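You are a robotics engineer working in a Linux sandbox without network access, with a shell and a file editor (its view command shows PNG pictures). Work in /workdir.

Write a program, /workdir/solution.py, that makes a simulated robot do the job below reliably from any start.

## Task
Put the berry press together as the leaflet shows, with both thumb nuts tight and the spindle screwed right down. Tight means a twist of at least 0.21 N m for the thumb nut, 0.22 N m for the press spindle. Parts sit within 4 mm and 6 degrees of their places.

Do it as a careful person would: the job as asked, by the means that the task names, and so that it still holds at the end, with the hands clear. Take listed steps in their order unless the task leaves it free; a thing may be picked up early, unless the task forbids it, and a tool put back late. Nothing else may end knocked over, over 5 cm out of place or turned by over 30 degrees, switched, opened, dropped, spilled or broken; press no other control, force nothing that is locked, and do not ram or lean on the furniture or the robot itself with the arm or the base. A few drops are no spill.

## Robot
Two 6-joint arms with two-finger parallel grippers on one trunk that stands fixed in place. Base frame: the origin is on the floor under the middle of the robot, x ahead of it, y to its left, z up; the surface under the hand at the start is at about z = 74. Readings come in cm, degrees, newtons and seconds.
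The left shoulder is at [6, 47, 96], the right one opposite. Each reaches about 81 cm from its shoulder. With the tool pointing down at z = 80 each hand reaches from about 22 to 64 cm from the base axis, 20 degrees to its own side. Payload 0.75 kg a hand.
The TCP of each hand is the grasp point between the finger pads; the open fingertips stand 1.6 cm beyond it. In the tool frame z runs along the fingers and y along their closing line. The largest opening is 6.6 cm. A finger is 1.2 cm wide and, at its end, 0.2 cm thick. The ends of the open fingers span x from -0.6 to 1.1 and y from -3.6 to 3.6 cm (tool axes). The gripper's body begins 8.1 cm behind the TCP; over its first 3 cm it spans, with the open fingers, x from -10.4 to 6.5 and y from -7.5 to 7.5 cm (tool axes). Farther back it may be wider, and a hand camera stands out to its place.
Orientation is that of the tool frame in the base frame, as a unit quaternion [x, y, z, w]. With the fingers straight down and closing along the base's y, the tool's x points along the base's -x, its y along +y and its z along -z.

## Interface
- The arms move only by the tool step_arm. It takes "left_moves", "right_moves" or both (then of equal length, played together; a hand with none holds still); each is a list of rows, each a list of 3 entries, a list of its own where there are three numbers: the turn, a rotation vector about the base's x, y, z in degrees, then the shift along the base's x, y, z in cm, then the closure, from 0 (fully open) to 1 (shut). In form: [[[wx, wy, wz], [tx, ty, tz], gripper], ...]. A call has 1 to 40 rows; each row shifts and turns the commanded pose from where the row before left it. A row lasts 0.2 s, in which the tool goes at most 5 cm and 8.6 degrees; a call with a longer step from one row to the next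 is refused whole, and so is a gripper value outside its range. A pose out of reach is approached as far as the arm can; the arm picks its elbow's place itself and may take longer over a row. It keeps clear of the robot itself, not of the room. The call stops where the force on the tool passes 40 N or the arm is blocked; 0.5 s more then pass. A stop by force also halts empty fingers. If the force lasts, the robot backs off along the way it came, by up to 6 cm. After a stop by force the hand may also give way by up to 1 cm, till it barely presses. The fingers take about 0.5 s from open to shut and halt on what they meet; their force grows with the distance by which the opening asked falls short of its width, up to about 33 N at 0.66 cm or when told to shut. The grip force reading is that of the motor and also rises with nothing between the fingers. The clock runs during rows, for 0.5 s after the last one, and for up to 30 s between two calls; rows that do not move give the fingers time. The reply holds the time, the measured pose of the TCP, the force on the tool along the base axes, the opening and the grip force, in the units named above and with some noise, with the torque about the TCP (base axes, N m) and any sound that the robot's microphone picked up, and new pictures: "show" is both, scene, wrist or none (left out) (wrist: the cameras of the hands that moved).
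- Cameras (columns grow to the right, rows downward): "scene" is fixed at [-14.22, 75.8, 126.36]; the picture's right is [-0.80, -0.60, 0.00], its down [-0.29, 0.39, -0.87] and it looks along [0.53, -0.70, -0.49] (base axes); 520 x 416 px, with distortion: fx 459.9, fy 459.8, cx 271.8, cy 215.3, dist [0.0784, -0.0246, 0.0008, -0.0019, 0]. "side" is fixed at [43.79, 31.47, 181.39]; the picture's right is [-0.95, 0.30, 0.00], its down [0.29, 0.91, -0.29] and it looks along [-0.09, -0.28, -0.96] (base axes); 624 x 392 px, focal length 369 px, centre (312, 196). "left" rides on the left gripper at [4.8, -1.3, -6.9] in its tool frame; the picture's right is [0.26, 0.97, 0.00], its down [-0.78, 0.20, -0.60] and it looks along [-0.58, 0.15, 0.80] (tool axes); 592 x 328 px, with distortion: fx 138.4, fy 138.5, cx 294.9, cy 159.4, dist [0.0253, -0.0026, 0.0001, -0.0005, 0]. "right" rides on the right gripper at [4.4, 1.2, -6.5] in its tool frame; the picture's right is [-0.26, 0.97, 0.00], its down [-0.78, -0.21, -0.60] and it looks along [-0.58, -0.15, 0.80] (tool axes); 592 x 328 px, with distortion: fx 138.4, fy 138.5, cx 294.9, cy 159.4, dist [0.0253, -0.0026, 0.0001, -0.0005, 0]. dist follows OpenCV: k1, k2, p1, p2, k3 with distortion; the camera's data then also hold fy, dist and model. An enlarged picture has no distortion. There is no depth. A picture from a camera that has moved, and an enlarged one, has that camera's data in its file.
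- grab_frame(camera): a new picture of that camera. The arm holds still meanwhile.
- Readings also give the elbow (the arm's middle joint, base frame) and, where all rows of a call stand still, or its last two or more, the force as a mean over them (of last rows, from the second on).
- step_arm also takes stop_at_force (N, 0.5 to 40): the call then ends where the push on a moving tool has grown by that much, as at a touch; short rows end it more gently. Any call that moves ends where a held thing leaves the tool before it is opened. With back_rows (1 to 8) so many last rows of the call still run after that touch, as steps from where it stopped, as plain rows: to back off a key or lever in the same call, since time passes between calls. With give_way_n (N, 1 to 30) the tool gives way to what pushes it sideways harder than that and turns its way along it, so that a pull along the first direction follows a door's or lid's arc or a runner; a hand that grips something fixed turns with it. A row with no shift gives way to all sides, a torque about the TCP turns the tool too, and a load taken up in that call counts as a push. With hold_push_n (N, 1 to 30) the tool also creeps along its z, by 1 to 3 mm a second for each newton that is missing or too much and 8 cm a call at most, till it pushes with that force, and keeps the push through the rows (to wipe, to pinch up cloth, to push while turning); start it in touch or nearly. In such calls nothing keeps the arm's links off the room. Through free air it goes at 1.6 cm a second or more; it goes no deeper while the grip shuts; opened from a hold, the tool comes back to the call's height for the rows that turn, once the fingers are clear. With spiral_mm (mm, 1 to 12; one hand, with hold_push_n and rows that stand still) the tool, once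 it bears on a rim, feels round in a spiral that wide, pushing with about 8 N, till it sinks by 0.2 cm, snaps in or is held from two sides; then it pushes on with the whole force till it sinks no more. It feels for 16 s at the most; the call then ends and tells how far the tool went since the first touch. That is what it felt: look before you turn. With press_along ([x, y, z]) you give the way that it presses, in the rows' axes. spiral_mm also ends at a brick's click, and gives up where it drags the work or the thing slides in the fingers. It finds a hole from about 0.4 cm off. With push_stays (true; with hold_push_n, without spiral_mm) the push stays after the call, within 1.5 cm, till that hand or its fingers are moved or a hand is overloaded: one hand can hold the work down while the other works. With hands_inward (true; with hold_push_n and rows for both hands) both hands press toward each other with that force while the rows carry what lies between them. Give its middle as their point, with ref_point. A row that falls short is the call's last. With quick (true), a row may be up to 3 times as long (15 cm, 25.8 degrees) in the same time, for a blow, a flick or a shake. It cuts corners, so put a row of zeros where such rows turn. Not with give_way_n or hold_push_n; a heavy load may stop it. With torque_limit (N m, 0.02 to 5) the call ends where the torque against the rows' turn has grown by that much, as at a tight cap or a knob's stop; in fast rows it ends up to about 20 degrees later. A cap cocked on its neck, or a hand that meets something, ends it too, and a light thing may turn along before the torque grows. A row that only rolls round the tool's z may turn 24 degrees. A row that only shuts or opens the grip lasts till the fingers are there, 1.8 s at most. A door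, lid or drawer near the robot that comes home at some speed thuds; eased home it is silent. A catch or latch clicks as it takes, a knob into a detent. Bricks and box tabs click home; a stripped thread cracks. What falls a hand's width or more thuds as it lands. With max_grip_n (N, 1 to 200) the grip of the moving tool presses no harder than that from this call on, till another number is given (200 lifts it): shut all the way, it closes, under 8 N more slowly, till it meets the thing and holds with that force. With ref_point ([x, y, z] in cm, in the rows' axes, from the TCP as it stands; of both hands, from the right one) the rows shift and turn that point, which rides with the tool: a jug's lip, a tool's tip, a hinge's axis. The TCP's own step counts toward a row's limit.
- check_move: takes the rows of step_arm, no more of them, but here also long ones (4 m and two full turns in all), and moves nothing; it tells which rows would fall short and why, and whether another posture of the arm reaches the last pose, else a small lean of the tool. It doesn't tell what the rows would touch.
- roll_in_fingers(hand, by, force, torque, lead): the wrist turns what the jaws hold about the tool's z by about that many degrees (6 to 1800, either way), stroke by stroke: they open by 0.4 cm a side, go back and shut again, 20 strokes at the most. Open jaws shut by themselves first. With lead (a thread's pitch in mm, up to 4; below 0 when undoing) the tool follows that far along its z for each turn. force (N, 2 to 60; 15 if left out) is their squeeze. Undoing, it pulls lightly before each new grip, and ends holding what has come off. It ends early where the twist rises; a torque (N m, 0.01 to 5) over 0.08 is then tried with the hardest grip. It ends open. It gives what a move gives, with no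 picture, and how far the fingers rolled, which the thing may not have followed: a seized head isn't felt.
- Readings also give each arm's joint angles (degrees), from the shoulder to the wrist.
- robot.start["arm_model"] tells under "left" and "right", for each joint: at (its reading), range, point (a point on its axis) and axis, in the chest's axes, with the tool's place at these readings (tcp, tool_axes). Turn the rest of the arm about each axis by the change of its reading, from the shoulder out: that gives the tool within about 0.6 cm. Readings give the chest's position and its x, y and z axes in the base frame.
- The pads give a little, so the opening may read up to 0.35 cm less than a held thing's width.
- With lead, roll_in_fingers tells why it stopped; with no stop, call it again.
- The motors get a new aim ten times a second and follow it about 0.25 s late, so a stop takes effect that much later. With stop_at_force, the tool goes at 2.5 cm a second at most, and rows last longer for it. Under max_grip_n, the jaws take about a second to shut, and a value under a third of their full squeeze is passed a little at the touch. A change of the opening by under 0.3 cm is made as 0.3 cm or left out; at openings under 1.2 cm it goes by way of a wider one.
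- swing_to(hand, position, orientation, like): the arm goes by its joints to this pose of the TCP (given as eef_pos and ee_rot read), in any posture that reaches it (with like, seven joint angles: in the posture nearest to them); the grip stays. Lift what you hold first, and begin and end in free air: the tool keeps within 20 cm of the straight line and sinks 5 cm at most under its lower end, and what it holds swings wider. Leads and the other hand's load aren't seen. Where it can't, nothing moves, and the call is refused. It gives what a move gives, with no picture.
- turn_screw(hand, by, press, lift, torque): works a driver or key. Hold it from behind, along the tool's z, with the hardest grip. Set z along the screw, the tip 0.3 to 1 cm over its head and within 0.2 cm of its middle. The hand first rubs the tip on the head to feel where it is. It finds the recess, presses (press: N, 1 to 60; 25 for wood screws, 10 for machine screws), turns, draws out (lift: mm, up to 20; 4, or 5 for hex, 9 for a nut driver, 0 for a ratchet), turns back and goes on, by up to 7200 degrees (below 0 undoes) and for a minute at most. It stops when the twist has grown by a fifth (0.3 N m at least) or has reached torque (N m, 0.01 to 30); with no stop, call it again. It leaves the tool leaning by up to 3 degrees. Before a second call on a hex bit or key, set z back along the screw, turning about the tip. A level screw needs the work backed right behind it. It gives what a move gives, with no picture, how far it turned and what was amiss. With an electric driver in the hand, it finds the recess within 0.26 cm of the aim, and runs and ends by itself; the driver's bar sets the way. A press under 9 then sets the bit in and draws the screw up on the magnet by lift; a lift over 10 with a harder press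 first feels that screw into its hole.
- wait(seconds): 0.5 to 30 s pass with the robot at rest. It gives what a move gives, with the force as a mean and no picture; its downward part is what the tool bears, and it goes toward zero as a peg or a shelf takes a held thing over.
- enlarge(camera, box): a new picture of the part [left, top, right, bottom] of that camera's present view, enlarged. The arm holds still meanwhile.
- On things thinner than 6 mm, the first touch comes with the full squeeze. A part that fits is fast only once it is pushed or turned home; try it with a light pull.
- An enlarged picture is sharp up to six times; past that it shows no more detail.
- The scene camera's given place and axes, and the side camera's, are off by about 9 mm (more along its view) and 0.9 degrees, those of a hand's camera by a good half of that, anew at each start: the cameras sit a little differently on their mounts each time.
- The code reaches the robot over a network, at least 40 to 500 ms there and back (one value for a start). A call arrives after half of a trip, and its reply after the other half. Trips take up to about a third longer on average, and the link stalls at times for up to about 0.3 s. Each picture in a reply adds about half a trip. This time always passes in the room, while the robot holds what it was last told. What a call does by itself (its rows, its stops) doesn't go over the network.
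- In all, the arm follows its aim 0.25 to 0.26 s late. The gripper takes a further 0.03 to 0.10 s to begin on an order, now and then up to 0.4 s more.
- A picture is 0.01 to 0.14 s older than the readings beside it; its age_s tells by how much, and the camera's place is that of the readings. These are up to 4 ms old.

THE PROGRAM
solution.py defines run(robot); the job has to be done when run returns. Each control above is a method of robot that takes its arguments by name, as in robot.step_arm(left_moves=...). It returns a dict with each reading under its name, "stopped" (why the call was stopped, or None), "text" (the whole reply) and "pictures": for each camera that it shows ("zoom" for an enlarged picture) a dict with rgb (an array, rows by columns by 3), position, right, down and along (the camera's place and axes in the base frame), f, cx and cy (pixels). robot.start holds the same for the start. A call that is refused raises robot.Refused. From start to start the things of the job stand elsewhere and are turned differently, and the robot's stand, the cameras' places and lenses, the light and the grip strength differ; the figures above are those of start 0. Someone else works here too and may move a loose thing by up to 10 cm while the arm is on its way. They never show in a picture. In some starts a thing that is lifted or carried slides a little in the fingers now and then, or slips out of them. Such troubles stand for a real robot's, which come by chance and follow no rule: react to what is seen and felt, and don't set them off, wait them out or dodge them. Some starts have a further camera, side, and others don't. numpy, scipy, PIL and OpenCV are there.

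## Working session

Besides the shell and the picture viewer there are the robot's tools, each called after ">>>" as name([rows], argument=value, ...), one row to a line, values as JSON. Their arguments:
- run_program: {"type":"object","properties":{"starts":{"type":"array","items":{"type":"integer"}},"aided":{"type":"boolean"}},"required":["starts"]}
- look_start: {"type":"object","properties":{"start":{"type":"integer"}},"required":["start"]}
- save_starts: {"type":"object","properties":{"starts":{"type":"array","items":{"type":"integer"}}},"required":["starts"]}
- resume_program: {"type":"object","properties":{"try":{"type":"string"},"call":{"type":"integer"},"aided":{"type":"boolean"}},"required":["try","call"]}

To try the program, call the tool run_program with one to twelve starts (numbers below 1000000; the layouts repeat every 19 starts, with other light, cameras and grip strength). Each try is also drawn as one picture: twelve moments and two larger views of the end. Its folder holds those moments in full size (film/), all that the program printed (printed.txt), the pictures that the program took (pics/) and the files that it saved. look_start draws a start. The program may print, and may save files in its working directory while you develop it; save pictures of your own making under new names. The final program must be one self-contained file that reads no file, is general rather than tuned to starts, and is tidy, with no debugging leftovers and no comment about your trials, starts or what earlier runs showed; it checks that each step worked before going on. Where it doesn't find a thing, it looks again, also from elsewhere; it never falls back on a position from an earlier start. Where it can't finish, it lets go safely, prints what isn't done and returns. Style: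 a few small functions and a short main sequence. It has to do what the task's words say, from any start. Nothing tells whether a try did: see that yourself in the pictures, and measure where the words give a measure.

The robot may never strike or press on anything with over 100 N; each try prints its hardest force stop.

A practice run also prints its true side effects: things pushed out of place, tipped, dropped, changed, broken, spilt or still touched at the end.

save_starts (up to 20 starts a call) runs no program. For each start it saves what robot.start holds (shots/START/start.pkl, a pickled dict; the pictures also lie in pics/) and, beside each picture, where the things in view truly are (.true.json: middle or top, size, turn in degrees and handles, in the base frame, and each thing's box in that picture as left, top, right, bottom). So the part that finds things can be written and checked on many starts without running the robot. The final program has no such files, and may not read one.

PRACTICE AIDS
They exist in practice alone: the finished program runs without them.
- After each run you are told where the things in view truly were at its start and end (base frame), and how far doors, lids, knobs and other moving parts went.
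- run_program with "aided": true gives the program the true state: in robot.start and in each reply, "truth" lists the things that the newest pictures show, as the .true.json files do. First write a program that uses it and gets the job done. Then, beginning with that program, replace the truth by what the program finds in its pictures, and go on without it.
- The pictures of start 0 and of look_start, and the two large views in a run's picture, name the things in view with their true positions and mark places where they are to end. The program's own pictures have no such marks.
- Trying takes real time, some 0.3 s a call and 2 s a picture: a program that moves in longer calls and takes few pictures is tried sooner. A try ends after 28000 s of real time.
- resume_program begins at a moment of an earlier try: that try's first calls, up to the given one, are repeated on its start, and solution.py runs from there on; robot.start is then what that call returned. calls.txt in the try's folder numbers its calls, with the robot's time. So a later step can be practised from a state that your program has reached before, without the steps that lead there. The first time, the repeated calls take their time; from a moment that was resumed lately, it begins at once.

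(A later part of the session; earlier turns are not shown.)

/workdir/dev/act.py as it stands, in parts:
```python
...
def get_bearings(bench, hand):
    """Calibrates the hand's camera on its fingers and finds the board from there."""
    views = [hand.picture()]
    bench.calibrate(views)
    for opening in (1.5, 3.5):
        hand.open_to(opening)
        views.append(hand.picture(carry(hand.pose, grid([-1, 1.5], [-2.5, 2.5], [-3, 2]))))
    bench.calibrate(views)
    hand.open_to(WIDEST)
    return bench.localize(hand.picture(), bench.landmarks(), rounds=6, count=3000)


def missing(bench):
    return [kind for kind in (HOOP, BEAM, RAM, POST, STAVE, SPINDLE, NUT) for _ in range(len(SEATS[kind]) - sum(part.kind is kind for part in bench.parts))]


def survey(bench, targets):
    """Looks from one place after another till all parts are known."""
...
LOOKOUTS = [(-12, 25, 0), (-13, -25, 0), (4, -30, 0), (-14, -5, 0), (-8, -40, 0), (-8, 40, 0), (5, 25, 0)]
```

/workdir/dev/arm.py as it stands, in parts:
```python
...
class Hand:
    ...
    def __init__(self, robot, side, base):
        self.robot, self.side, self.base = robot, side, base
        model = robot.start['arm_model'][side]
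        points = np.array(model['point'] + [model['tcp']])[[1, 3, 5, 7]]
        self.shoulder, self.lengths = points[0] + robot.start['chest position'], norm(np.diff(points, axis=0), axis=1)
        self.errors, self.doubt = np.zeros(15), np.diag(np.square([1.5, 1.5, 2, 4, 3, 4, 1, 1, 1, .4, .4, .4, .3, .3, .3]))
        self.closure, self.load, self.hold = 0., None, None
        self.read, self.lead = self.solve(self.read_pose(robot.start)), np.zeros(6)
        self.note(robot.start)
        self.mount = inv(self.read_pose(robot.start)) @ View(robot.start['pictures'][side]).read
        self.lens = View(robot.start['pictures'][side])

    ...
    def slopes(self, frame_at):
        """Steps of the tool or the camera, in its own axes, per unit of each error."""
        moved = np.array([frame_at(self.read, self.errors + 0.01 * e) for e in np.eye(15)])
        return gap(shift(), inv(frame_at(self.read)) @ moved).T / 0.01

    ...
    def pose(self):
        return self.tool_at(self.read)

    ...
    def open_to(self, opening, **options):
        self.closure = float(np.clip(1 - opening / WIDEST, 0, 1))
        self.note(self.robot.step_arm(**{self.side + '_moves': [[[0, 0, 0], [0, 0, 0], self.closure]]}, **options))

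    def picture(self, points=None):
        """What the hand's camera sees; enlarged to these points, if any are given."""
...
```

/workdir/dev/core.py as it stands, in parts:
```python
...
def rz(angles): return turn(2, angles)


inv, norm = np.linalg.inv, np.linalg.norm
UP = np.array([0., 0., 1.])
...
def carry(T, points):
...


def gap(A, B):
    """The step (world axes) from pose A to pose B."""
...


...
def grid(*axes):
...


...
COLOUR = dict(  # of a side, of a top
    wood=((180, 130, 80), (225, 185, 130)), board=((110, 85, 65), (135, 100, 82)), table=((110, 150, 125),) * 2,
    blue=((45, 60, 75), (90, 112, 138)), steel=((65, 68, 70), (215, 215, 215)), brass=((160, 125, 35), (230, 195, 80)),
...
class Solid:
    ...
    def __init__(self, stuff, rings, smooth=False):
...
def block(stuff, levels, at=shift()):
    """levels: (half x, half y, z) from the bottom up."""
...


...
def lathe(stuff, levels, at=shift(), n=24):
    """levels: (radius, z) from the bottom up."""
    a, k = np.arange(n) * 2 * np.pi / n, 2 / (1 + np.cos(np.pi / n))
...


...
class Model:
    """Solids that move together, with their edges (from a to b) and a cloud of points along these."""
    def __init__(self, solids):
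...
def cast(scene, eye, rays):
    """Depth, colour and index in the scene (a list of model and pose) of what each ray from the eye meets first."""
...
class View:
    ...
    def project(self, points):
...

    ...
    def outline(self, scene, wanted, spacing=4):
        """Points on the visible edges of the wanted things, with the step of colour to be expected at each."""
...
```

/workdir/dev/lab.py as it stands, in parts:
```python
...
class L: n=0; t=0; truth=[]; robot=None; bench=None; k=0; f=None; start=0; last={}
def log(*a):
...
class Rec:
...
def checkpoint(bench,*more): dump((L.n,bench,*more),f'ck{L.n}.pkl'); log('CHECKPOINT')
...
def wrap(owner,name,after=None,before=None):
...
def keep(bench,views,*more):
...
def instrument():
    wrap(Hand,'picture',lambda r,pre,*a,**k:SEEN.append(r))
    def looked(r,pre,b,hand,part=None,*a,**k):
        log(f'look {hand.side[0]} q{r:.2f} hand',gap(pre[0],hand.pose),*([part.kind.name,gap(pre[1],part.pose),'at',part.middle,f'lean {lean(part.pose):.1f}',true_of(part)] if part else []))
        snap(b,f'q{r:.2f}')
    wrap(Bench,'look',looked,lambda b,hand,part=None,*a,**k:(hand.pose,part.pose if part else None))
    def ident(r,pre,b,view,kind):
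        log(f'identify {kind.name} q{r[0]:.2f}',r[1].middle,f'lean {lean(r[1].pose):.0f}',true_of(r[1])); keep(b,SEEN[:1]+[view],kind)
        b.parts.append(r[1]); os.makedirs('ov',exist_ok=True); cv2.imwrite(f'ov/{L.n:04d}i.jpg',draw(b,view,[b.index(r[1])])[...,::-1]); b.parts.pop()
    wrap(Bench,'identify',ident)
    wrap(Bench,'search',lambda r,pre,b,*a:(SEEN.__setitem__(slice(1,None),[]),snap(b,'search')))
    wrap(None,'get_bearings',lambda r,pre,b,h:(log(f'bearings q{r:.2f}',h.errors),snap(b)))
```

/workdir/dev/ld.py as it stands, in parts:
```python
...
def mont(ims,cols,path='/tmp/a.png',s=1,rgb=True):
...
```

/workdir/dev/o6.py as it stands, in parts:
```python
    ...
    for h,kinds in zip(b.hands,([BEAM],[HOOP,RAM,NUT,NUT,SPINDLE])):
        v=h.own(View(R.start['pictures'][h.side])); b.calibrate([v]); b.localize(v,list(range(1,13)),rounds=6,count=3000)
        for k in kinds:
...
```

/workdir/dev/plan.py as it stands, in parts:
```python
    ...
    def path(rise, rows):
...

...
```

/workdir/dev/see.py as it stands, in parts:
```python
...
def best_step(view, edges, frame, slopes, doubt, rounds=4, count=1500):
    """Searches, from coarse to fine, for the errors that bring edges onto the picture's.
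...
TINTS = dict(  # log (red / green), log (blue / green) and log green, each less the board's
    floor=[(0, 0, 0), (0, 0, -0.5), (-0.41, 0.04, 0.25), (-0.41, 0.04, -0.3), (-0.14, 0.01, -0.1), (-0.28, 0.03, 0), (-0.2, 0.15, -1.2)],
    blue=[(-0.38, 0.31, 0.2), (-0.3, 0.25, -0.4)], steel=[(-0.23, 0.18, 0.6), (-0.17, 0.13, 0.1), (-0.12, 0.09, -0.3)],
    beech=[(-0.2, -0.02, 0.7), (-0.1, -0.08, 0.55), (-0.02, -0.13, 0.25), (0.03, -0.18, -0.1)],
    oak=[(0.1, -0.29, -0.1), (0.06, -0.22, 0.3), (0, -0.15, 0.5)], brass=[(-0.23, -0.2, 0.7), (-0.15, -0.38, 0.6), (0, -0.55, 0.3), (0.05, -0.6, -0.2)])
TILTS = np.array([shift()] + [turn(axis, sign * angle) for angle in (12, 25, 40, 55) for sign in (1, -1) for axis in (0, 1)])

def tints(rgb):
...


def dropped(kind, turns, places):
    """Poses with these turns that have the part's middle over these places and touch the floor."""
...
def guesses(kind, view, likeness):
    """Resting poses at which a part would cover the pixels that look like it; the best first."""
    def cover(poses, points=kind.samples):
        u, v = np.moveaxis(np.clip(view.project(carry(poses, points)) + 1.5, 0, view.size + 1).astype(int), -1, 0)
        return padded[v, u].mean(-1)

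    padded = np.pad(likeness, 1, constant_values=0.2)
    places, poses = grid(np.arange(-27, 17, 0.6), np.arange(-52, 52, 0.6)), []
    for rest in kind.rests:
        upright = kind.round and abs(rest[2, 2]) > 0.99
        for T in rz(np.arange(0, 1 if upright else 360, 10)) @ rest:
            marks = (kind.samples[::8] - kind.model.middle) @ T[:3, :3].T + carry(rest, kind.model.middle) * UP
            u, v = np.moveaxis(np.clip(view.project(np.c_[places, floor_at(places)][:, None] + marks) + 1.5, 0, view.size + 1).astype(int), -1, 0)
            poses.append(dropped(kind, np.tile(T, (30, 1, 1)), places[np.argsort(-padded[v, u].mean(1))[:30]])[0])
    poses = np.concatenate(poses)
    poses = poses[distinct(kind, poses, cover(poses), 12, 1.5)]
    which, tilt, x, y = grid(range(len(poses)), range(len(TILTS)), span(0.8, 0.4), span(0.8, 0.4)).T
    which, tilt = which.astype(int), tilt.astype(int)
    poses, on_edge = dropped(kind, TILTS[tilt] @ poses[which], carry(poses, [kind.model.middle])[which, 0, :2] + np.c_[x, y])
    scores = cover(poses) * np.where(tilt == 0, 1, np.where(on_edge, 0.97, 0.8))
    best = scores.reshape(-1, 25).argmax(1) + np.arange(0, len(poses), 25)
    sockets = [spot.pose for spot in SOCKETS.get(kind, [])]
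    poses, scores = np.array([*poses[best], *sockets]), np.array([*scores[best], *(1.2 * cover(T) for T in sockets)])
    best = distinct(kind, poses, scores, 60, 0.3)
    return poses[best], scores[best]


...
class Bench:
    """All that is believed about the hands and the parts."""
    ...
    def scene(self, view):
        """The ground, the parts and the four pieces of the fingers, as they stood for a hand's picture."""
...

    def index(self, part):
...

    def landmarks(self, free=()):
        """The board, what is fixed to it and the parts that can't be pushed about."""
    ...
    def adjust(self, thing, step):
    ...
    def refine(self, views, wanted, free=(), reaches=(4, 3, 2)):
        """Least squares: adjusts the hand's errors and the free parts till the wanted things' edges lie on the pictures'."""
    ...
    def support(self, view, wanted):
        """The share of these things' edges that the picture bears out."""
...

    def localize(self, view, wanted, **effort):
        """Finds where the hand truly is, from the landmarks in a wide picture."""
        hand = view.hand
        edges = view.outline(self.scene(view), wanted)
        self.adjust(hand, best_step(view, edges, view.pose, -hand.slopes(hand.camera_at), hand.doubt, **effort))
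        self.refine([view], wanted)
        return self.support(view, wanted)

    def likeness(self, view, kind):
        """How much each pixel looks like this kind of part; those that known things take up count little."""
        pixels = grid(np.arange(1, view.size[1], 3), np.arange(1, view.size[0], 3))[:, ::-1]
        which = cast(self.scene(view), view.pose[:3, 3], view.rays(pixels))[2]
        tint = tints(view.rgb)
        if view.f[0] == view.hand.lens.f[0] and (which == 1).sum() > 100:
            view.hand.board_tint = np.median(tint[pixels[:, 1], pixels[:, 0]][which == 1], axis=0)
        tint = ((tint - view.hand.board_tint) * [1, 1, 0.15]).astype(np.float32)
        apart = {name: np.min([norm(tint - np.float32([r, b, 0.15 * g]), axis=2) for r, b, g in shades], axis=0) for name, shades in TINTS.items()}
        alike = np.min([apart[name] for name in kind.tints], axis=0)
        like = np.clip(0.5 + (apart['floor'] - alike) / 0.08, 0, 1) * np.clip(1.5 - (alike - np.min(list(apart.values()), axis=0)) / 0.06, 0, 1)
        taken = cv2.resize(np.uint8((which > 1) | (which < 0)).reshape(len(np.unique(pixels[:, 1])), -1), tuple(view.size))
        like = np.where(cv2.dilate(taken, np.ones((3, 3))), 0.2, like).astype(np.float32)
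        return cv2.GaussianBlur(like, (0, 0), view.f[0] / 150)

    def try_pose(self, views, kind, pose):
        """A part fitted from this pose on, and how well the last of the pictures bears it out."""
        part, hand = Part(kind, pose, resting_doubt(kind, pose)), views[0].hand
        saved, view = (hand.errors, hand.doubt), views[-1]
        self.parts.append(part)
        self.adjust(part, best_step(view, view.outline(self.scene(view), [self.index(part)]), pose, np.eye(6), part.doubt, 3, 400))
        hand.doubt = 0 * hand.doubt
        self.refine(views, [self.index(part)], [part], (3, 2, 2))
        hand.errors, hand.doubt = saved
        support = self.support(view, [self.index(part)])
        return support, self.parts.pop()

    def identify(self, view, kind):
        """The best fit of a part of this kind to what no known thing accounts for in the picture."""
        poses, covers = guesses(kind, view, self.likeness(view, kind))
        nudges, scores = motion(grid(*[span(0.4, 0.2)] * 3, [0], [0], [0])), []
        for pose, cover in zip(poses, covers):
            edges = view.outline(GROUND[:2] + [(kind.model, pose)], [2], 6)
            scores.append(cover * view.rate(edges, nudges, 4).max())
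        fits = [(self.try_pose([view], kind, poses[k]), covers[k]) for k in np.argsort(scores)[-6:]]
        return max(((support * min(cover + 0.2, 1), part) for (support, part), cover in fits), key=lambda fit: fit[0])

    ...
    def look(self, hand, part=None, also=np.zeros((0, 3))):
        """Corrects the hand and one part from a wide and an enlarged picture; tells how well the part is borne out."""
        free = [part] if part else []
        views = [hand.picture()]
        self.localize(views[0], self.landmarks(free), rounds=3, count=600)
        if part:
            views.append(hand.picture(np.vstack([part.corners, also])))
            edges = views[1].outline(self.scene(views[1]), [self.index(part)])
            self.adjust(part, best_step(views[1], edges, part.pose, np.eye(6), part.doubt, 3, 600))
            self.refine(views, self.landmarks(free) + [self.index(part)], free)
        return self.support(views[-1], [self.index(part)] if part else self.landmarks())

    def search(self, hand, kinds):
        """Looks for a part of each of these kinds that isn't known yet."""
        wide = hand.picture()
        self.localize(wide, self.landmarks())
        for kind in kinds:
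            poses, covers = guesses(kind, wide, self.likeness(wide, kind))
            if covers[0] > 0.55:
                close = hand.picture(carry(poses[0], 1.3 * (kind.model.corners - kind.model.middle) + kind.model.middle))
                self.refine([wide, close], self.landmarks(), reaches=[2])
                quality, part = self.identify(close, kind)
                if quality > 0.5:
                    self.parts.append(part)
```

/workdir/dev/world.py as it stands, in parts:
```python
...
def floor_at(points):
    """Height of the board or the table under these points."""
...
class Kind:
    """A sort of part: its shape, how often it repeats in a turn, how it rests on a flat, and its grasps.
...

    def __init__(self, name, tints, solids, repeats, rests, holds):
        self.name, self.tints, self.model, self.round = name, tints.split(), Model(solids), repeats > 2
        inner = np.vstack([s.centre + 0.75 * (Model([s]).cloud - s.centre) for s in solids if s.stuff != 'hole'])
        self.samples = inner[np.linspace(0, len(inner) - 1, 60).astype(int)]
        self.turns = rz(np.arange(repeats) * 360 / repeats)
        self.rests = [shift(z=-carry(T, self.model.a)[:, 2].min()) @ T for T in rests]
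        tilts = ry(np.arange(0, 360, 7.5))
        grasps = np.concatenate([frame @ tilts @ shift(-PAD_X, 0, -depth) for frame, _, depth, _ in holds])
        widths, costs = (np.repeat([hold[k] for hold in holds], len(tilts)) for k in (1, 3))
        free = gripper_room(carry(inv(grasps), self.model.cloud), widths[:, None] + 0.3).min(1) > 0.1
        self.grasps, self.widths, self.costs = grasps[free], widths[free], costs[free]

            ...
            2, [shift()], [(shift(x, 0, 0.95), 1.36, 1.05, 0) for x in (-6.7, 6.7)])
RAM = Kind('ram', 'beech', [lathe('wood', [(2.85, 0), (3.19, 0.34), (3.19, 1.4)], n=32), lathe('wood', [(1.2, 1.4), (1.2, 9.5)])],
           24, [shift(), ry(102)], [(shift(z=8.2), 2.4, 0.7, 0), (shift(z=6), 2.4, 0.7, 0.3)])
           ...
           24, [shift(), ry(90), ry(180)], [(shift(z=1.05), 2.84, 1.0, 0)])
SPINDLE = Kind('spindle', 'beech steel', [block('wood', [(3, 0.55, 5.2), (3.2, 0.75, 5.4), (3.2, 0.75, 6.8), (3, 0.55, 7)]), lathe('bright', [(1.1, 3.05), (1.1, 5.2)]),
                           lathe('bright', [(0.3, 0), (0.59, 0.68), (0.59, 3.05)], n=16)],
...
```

View /tmp/a.png

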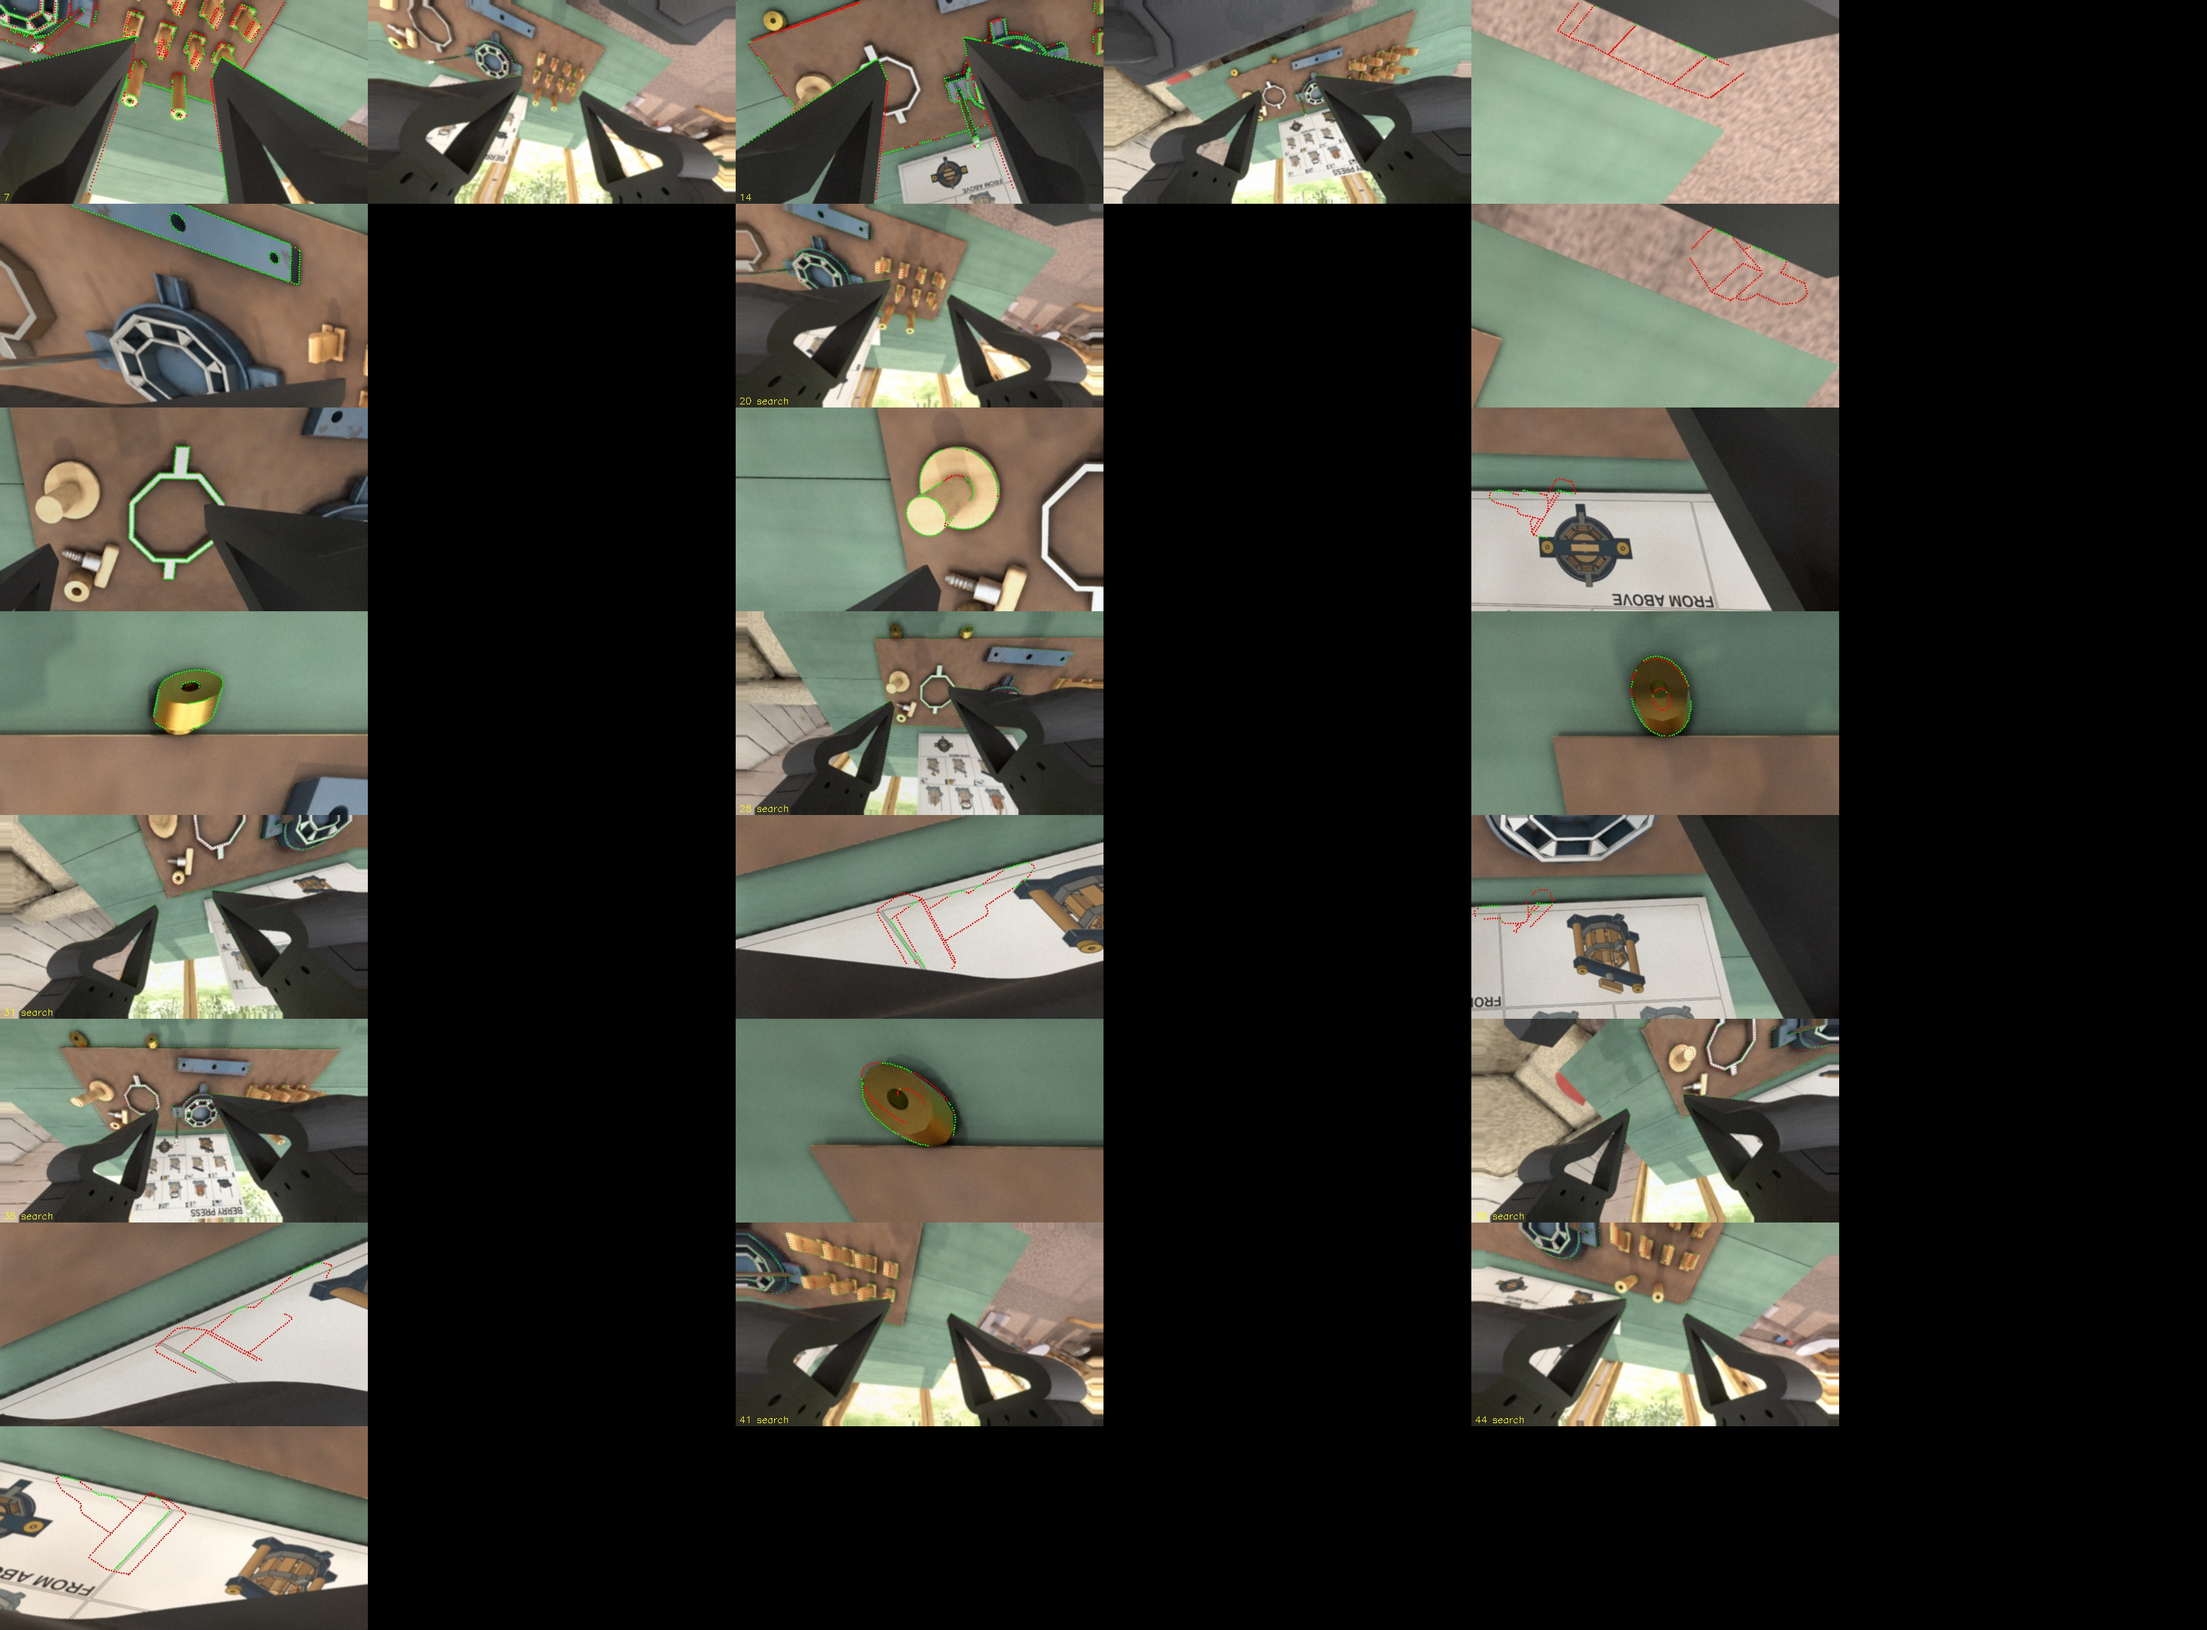

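```bash
cd /workdir && ls runs/009_start1/pics | head -20; cat runs/009_start1/pics/$(ls runs/009_start1/pics | grep json | sed -n 6p) | head -c 700; python - <<'E'
import sys,cv2,glob; sys.path.insert(0,'dev'); from ld import mont
a=cv2.imread('runs/009_start1/ov/0007.jpg')[:,:592]; b=cv2.imread('runs/009_start1/ov/0014.jpg')[:,:592]
f=lambda x:(255*(x/255.)**.5).astype('uint8')
mont([f(a)[:,100:500],f(b)[:,100:500]],2,rgb=False,s=1.7)
E
```

```text
000_left.json
000_left.png
000_right.json
000_right.png
000_scene.json
000_scene.png
000_side.json
000_side.png
001_left.json
001_left.png
003_zoom.json
003_zoom.png
005_zoom.json
005_zoom.png
008_left.json
008_left.png
009_right.json
009_right.png
011_zoom.json
011_zoom.png
{"position": [30.12, 21.94, 113.39], "right": [-0.2556, 0.9667, 0.0142], "down": [0.7824, 0.1983, 0.5905], "along": [0.568, 0.162, -0.8069], "f": 365.7, "cx": 275.1, "cy": 142.9, "age_s": 0.05}
```

View /tmp/a.png

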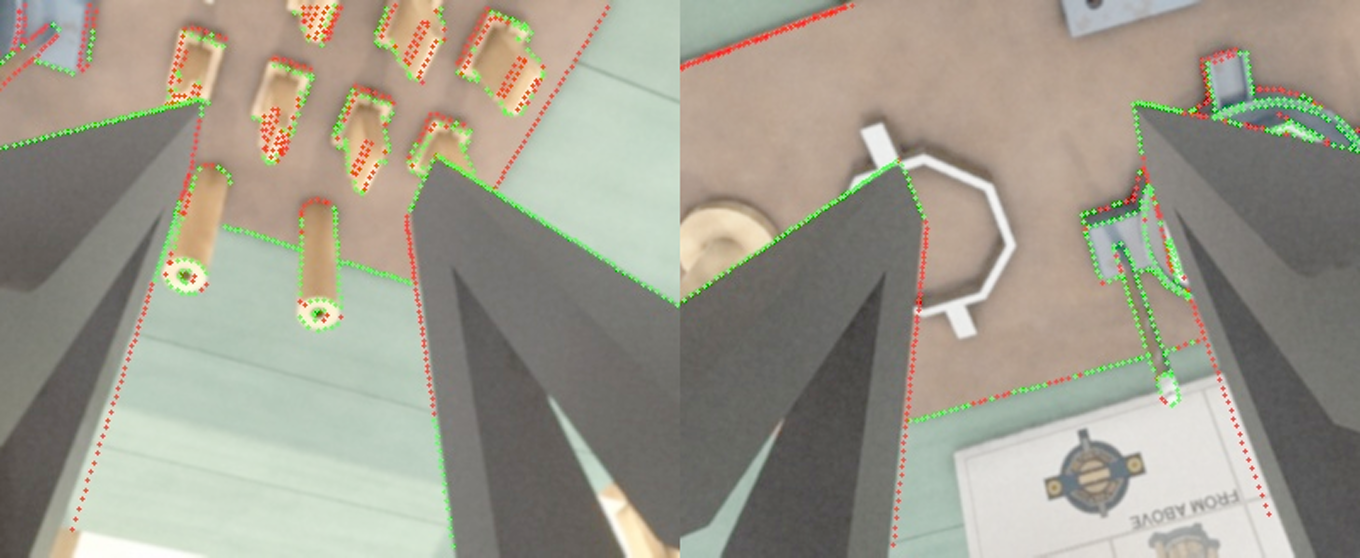

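```bash
cd /workdir/dev && python - <<'E'
s=open('core.py').read()
s=s.replace("wood=((180, 130, 80), (225, 185, 130)), board","oak=((180, 130, 80), (225, 185, 130)), beech=((190, 155, 110), (230, 200, 150)), board")
open('core.py','w').write(s)
s=open('world.py').read()
for n,t in (('stave','oak'),('hoop','steel'),('ram','beech'),('post','oak'),('beam','blue'),('nut','brass'),('spindle','beech steel')):
    s=s.replace(f"Kind('{n}', '{t}', ",f"Kind('{n}', ")
s=s.replace("lathe('wood', [(2.85","lathe('beech', [(2.85").replace("lathe('wood', [(1.2, 1.4)","lathe('beech', [(1.2, 1.4)").replace("block('wood', [(3, 0.55","block('beech', [(3, 0.55").replace("'wood'","'oak'")
s=s.replace('''    def __init__(self, name, tints, solids, repeats, rests, holds):
        self.name, self.tints, self.model, self.round = name, tints.split(), Model(solids), repeats > 2
        inner = np.vstack([s.centre + 0.75 * (Model([s]).cloud - s.centre) for s in solids if s.stuff != 'hole'])
        self.samples = inner[np.linspace(0, len(inner) - 1, 60).astype(int)]
''','''    def __init__(self, name, solids, repeats, rests, holds):
        self.name, self.model, self.round = name, Model(solids), repeats > 2
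        inner = [(s.centre + 0.75 * (point - s.centre), s.stuff) for s in solids if s.stuff != 'hole' for point in Model([s]).cloud]
        self.samples, stuffs = map(np.array, zip(*(inner[int(k)] for k in np.linspace(0, len(inner) - 1, 60))))
        self.stuffs, self.stuff_of = np.unique(stuffs, return_inverse=True)
''')
open('world.py','w').write(s)
s=open('see.py').read()
s=s.replace("TILTS = np","TINTS['bright'] = TINTS['steel']\nTILTS = np")
a=s.index("    def cover(poses, points"); b=s.index("    poses = np.concatenate(poses)")
s=s[:a]+'''    def alike(points, every=1):
        u, v = np.moveaxis(np.clip(view.project(points) + 1.5, 0, view.size + 1).astype(int), -1, 0)
        return padded[kind.stuff_of[::every], v, u].mean(-1)

    def cover(poses):
        return alike(carry(poses, kind.samples))

    padded = np.pad(likeness, ((0, 0), (1, 1), (1, 1)), constant_values=0.2)
    places, poses = grid(np.arange(-25, 15, 0.6), np.arange(-48, 48, 0.6)), []
    for rest in kind.rests:
        upright = kind.round and abs(rest[2, 2]) > 0.99
        for T in rz(np.arange(0, 1 if upright else 360, 10)) @ rest:
            marks = (kind.samples[::7] - kind.model.middle) @ T[:3, :3].T + carry(rest, kind.model.middle) * UP
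            likely = np.argsort(-alike(np.c_[places, floor_at(places)][:, None] + marks, 7))[:30]
            poses.append(dropped(kind, np.tile(T, (30, 1, 1)), places[likely])[0])
'''+s[b:]
a=s.index("    def likeness("); b=s.index("    def try_pose(")
s=s[:a]+'''    def likeness(self, view, kind):
        """How much each pixel looks like each stuff of this kind of part; it counts little on known things and far from the board."""
        width, height = view.size // 4
        rays = view.rays(4 * grid(range(height), range(width))[:, ::-1] + 1.5)
        which = cast(self.scene(view), view.pose[:3, 3], rays)[2].reshape(height, width)
        x, y, _ = (view.pose[:3, 3] + rays * (1 - view.pose[2, 3]) / np.minimum(rays[:, 2:], -0.01)).T
        taken = (which > 1) | ((np.abs(x + 5) > 23) | (np.abs(y) > 52)).reshape(height, width)
        taken = cv2.resize(np.float32(taken), tuple(view.size)) > 0.3
        tint = tints(view.rgb)
        if view.f[0] == view.hand.lens.f[0] and (which == 1).sum() > 60:
            view.hand.board_tint = np.median(cv2.resize(tint, (width, height))[which == 1], axis=0)
        tint = np.float32((tint - view.hand.board_tint) * [1, 1, 0.15])
        apart = {name: np.min([norm(tint - np.float32([r, b, 0.15 * g]), axis=2) for r, b, g in shades], axis=0) for name, shades in TINTS.items()}
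        nearest = np.min(list(apart.values()), axis=0)
        likes = (np.clip(0.5 + (apart['floor'] - apart[stuff]) / 0.08, 0, 1) * np.clip(1.5 - (apart[stuff] - nearest) / 0.06, 0, 1) for stuff in kind.stuffs)
        return np.array([cv2.GaussianBlur(np.where(taken, 0.2, like), (0, 0), view.f[0] / 150) for like in likes])

'''+s[b:]
a=s.index("    def localize("); b=s.index("    def likeness(")
s=s[:a]+'''    def localize(self, view, wanted):
        """Finds where the hand truly is, from the landmarks in a wide picture; casts wider while they aren't borne out."""
        hand, tried = view.hand, []
        errors, doubt = hand.errors, hand.doubt
        for attempt in range(9):
            hand.errors, hand.doubt = errors, doubt + hand.first_doubt * (attempt / 6) ** 2
            edges = view.outline(self.scene(view), wanted)
            effort = (3, 600) if np.trace(hand.doubt) < 15 else (6, 3000)
            self.adjust(hand, best_step(view, edges, view.pose, -hand.slopes(hand.camera_at), hand.doubt, *effort))
            self.refine([view], wanted)
            tried.append((self.support(view, wanted), hand.errors, hand.doubt))
            if tried[-1][0] > 0.4:
                break
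        support, errors, hand.doubt = max(tried, key=lambda t: t[0])
        self.adjust(hand, errors - hand.errors)
        return support

'''+s[b:]
s=s.replace("self.localize(views[0], self.landmarks(free), rounds=3, count=600)","self.localize(views[0], self.landmarks(free))")
s=s.replace('''            poses, covers = guesses(kind, wide, self.likeness(wide, kind))
            if covers[0] > 0.55:
                close = hand.picture(carry(poses[0], 1.3 * (kind.model.corners - kind.model.middle) + kind.model.middle))
''','''            quality, part = self.identify(wide, kind)
            if quality > 0.3:
                close = hand.picture(part.middle + 1.3 * (part.corners - part.middle))
''').replace("if quality > 0.5:","if quality > 0.42:")
s=s.replace('''        poses, covers = guesses(kind, view, self.likeness(view, kind))
''','''        poses, covers = guesses(kind, view, self.likeness(view, kind))
        if covers[0] < 0.5:
            return 0, None
''')
open('see.py','w').write(s)
s=open('arm.py').read()
s=s.replace('''        self.errors, self.doubt = np.zeros(15), np.diag(np.square([1.5, 1.5, 2, 4, 3, 4, 1, 1, 1, .4, .4, .4, .3, .3, .3]))
''','''        self.first_doubt = np.diag(np.square([1.5, 1.5, 2, 4, 3, 4, 1.2, 1.2, 0.6, 0, 0, 0, 0, 0, 0]))
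        self.errors, self.doubt = np.zeros(15), self.first_doubt + np.diag(np.square([0] * 9 + [0.35, 0.35, 0.6, 0.4, 0.4, 0.4]))
''')
open('arm.py','w').write(s)
s=open('act.py').read()
s=s.replace(", bench.landmarks(), rounds=6, count=3000)",", bench.landmarks())")
open('act.py','w').write(s)
s=open('lab.py').read()
s=s.replace('''        log(f'identify {kind.name} q{r[0]:.2f}',r[1].middle''','''        if r[1] is None or view.f[0]<139: return
        log(f'identify {kind.name} q{r[0]:.2f}',r[1].middle''')
s=s.replace('''    wrap(Bench,'identify',ident)''','''    wrap(Bench,'identify',ident)
    wrap(Bench,'localize',lambda r,pre,b,v,w:log(f'localize q{r:.2f}',gap(pre,v.hand.pose)) if r<.42 else 0,lambda b,v,w:v.hand.pose)''')
open('lab.py','w').write(s)
E
cat > e2.py <<'E'
def run(robot):
    instrument(); bench=Bench(Rec(robot)); V=[]
    for hand in bench.hands:
        for o in (6.6,0,1.4,2.8,4.5):
            hand.open_to(o); V.append(hand.picture(carry(hand.pose, grid([-1, 1.5], [-o/2-1.5,o/2+1.5], [-2.5, 2])))); log(o,hand.opening)
        hand.open_to(6.6)
    keep(bench,V)
    for hand in bench.hands: get_bearings(bench,hand)
    print(survey(bench,LOOKOUTS),[k.name for k in missing(bench)],L.n,L.t); checkpoint(bench)
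E
export OMP_NUM_THREADS=1; sed -i 's/,rounds=6,count=3000//' o4.py o6.py; python o4.py $(seq 0 18) | awk '{print $1,$(NF-1),$NF}' | tr '\n' ';'; cd .. && ./build.sh core.py world.py arm.py plan.py see.py act.py lab.py e2.py && python solution.py
```

```text
0 0.53 0.4s;1 0.50 0.3s;2 0.42 0.3s;3 0.52 0.3s;4 0.55 0.4s;5 0.57 0.4s;6 0.41 0.3s;7 0.51 0.4s;8 0.46 0.3s;9 0.49 0.3s;10 0.47 0.3s;11 0.47 0.4s;12 0.47 0.3s;13 0.42 0.3s;14 0.41 0.3s;15 0.45 0.3s;16 0.50 0.4s;17 0.46 0.3s;18 0.52 0.4s;
```

>>> run_program(starts=[4,17,14,7], aided=true)

```text
start 4: the program ran to its end; ended at 74 s after 62 calls; force stops 0; side effects: none; picture: runs/010_start4/film.png
truly, at the start (base frame, cm): oak stave middle [32.5, 19.0, 79.3], turned -90.0 degrees; oak stave middle [32.5, 24.5, 79.3], turned -90.0 degrees; oak stave middle [32.5, 30.0, 79.3], turned -90.0 degrees; oak stave middle [32.5, 35.5, 79.3], turned -90.0 degrees; oak stave middle [39.5, 19.0, 79.3], turned -90.0 degrees; oak stave middle [39.5, 24.5, 79.3], turned -90.0 degrees; oak stave middle [39.5, 30.0, 79.3], turned -90.0 degrees; oak stave middle [39.5, 35.5, 79.3], turned -90.0 degrees; basket hoop middle [35.5, -18.5, 76.0], turned -90.0 degrees; press ram middle [34.0, -32.8, 79.9], turned -143.0 degrees; press beam middle [22.6, 25.9, 76.2], turned 100.0 degrees; hollow post middle [47.5, 22.0, 80.7], turned -90.0 degrees; hollow post middle [47.5, 30.0, 80.7], turned -90.0 degrees; thumb nut middle [19.7, -15.2, 75.3], turned -91.0 degrees; thumb nut middle [21.1, -30.3, 76.0], turned -13.0 degrees; press spindle middle [45.0, -31.0, 78.9], turned -90.0 degrees
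truly, at the end (base frame, cm): oak stave middle [32.5, 19.0, 79.3], turned -90.0 degrees; oak stave middle [32.5, 24.5, 79.3], turned -90.0 degrees; oak stave middle [32.5, 30.0, 79.3], turned -90.0 degrees; oak stave middle [32.5, 35.5, 79.3], turned -90.0 degrees; oak stave middle [39.5, 19.0, 79.3], turned -90.0 degrees; oak stave middle [39.5, 24.5, 79.3], turned -90.0 degrees; oak stave middle [39.5, 30.0, 79.3], turned -90.0 degrees; oak stave middle [39.5, 35.5, 79.3], turned -90.0 degrees; basket hoop middle [35.5, -18.5, 76.0], turned -90.0 degrees; press ram middle [34.0, -32.8, 79.9], turned -143.0 degrees; press beam middle [22.6, 25.9, 76.2], turned 100.0 degrees; hollow post middle [47.5, 22.0, 80.7], turned -90.0 degrees; hollow post middle [47.5, 30.0, 80.7], turned -90.0 degrees; thumb nut middle [19.7, -15.2, 75.3], turned -91.0 degrees; thumb nut middle [21.1, -30.3, 76.0], turned -13.0 degrees; press spindle middle [45.0, -31.0, 78.9], turned -90.0 degrees
False ['spindle'] 62 72.9

start 17: the program ran to its end; ended at 74 s after 60 calls; force stops 0; side effects: none; picture: runs/010_start17/film.png
truly, at the start (base frame, cm): oak stave middle [47.5, 19.0, 79.3], turned -90.0 degrees; oak stave middle [47.5, 24.5, 79.3], turned -90.0 degrees; oak stave middle [47.5, 30.0, 79.3], turned -90.0 degrees; oak stave middle [47.5, 35.5, 79.3], turned -90.0 degrees; oak stave middle [54.5, 19.0, 79.3], turned -90.0 degrees; oak stave middle [54.5, 24.5, 79.3], turned -90.0 degrees; oak stave middle [54.5, 30.0, 79.3], turned -90.0 degrees; oak stave middle [54.5, 35.5, 79.3], turned -90.0 degrees; basket hoop middle [50.5, -18.5, 76.0], turned -90.0 degrees; press ram middle [41.9, -39.1, 79.5], turned -27.0 degrees; press beam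 middle [33.6, 17.6, 75.6], turned 92.0 degrees; hollow post middle [62.5, 22.0, 80.7], turned -90.0 degrees; hollow post middle [62.5, 30.0, 80.7], turned -90.0 degrees; thumb nut middle [34.9, -18.5, 75.2], turned -136.0 degrees; thumb nut middle [38.9, -28.7, 76.0], turned -99.0 degrees; press spindle middle [60.0, -31.0, 78.9], turned -90.0 degrees
truly, at the end (base frame, cm): oak stave middle [47.5, 19.0, 79.3], turned -90.0 degrees; oak stave middle [47.5, 24.5, 79.3], turned -90.0 degrees; oak stave middle [47.5, 30.0, 79.3], turned -90.0 degrees; oak stave middle [47.5, 35.5, 79.3], turned -90.0 degrees; oak stave middle [54.5, 19.0, 79.3], turned -90.0 degrees; oak stave middle [54.5, 24.5, 79.3], turned -90.0 degrees; oak stave middle [54.5, 30.0, 79.3], turned -90.0 degrees; oak stave middle [54.5, 35.5, 79.3], turned -90.0 degrees; basket hoop middle [50.5, -18.5, 76.0], turned -90.0 degrees; press ram middle [41.9, -39.1, 79.5], turned -27.0 degrees; press beam middle [33.6, 17.6, 75.6], turned 92.0 degrees; hollow post middle [62.5, 22.0, 80.7], turned -90.0 degrees; hollow post middle [62.5, 30.0, 80.7], turned -90.0 degrees; thumb nut middle [34.9, -18.5, 75.2], turned -136.0 degrees; thumb nut middle [38.9, -28.7, 76.0], turned -99.0 degrees; press spindle middle [60.0, -31.0, 78.9], turned -90.0 degrees
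False ['beam', 'spindle', 'nut'] 60 73.8

start 14: the program ran to its end; ended at 67 s after 51 calls; force stops 0; side effects: none; picture: runs/010_start14/film.png
truly, at the start (base frame, cm): oak stave middle [47.5, 19.0, 79.3], turned -90.0 degrees; oak stave middle [47.5, 24.5, 79.3], turned -90.0 degrees; oak stave middle [47.5, 30.0, 79.3], turned -90.0 degrees; oak stave middle [47.5, 35.5, 79.3], turned -90.0 degrees; oak stave middle [54.5, 19.0, 79.3], turned -90.0 degrees; oak stave middle [54.5, 24.5, 79.3], turned -90.0 degrees; oak stave middle [54.5, 30.0, 79.3], turned -90.0 degrees; oak stave middle [54.5, 35.5, 79.3], turned -90.0 degrees; basket hoop middle [50.5, -18.5, 76.0], turned -90.0 degrees; press ram middle [48.1, -33.8, 79.9], turned 150.0 degrees; press beam middle [36.7, 15.2, 76.2], turned -84.0 degrees; hollow post middle [62.5, 22.0, 80.7], turned -90.0 degrees; hollow post middle [62.5, 30.0, 80.7], turned -90.0 degrees; thumb nut middle [34.7, -19.8, 75.0], turned -93.0 degrees; thumb nut middle [36.6, -30.5, 76.0], turned -132.0 degrees; press spindle middle [65.7, -27.4, 76.6], turned 122.0 degrees
truly, at the end (base frame, cm): oak stave middle [47.5, 19.0, 79.3], turned -90.0 degrees; oak stave middle [47.5, 24.5, 79.3], turned -90.0 degrees; oak stave middle [47.5, 30.0, 79.3], turned -90.0 degrees; oak stave middle [47.5, 35.5, 79.3], turned -90.0 degrees; oak stave middle [54.5, 19.0, 79.3], turned -90.0 degrees; oak stave middle [54.5, 24.5, 79.3], turned -90.0 degrees; oak stave middle [54.5, 30.0, 79.3], turned -90.0 degrees; oak stave middle [54.5, 35.5, 79.3], turned -90.0 degrees; basket hoop middle [50.5, -18.5, 76.0], turned -90.0 degrees; press ram middle [48.1, -33.8, 79.9], turned 150.0 degrees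; press beam middle [36.7, 15.2, 76.2], turned -84.0 degrees; hollow post middle [62.5, 22.0, 80.7], turned -90.0 degrees; hollow post middle [62.5, 30.0, 80.7], turned -90.0 degrees; thumb nut middle [34.7, -19.8, 75.0], turned -93.0 degrees; thumb nut middle [36.6, -30.5, 76.0], turned -132.0 degrees; press spindle middle [65.7, -27.4, 76.6], turned 122.0 degrees
True [] 51 65.4

start 7: the program ran to its end; ended at 59 s after 54 calls; force stops 0; side effects: none; picture: runs/010_start7/film.png
truly, at the start (base frame, cm): oak stave middle [37.5, 24.0, 79.3], turned -90.0 degrees; oak stave middle [37.5, 29.5, 79.3], turned -90.0 degrees; oak stave middle [37.5, 35.0, 79.3], turned -90.0 degrees; oak stave middle [37.5, 40.5, 79.3], turned -90.0 degrees; oak stave middle [44.5, 24.0, 79.3], turned -90.0 degrees; oak stave middle [44.5, 29.5, 79.3], turned -90.0 degrees; oak stave middle [44.5, 35.0, 79.3], turned -90.0 degrees; oak stave middle [44.5, 40.5, 79.3], turned -90.0 degrees; basket hoop middle [40.5, -13.5, 76.0], turned -90.0 degrees; press ram middle [27.3, -34.0, 79.5], turned -119.0 degrees; press beam middle [34.8, 47.0, 75.9], turned 172.0 degrees; hollow post middle [52.5, 27.0, 80.7], turned -90.0 degrees; hollow post middle [52.5, 35.0, 80.7], turned -90.0 degrees; thumb nut middle [28.9, -8.5, 76.0], turned -132.0 degrees; thumb nut middle [32.3, -22.9, 76.0], turned 45.0 degrees; press spindle middle [51.7, -23.7, 76.3], turned -147.0 degrees
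truly, at the end (base frame, cm): oak stave middle [37.5, 24.0, 79.3], turned -90.0 degrees; oak stave middle [37.5, 29.5, 79.3], turned -90.0 degrees; oak stave middle [37.5, 35.0, 79.3], turned -90.0 degrees; oak stave middle [37.5, 40.5, 79.3], turned -90.0 degrees; oak stave middle [44.5, 24.0, 79.3], turned -90.0 degrees; oak stave middle [44.5, 29.5, 79.3], turned -90.0 degrees; oak stave middle [44.5, 35.0, 79.3], turned -90.0 degrees; oak stave middle [44.5, 40.5, 79.3], turned -90.0 degrees; basket hoop middle [40.5, -13.5, 76.0], turned -90.0 degrees; press ram middle [27.3, -34.0, 79.5], turned -119.0 degrees; press beam middle [34.8, 47.0, 75.9], turned 172.0 degrees; hollow post middle [52.5, 27.0, 80.7], turned -90.0 degrees; hollow post middle [52.5, 35.0, 80.7], turned -90.0 degrees; thumb nut middle [28.9, -8.5, 76.0], turned -132.0 degrees; thumb nut middle [32.3, -22.9, 76.0], turned 45.0 degrees; press spindle middle [51.7, -23.7, 76.3], turned -147.0 degrees
True [] 54 58.4
```

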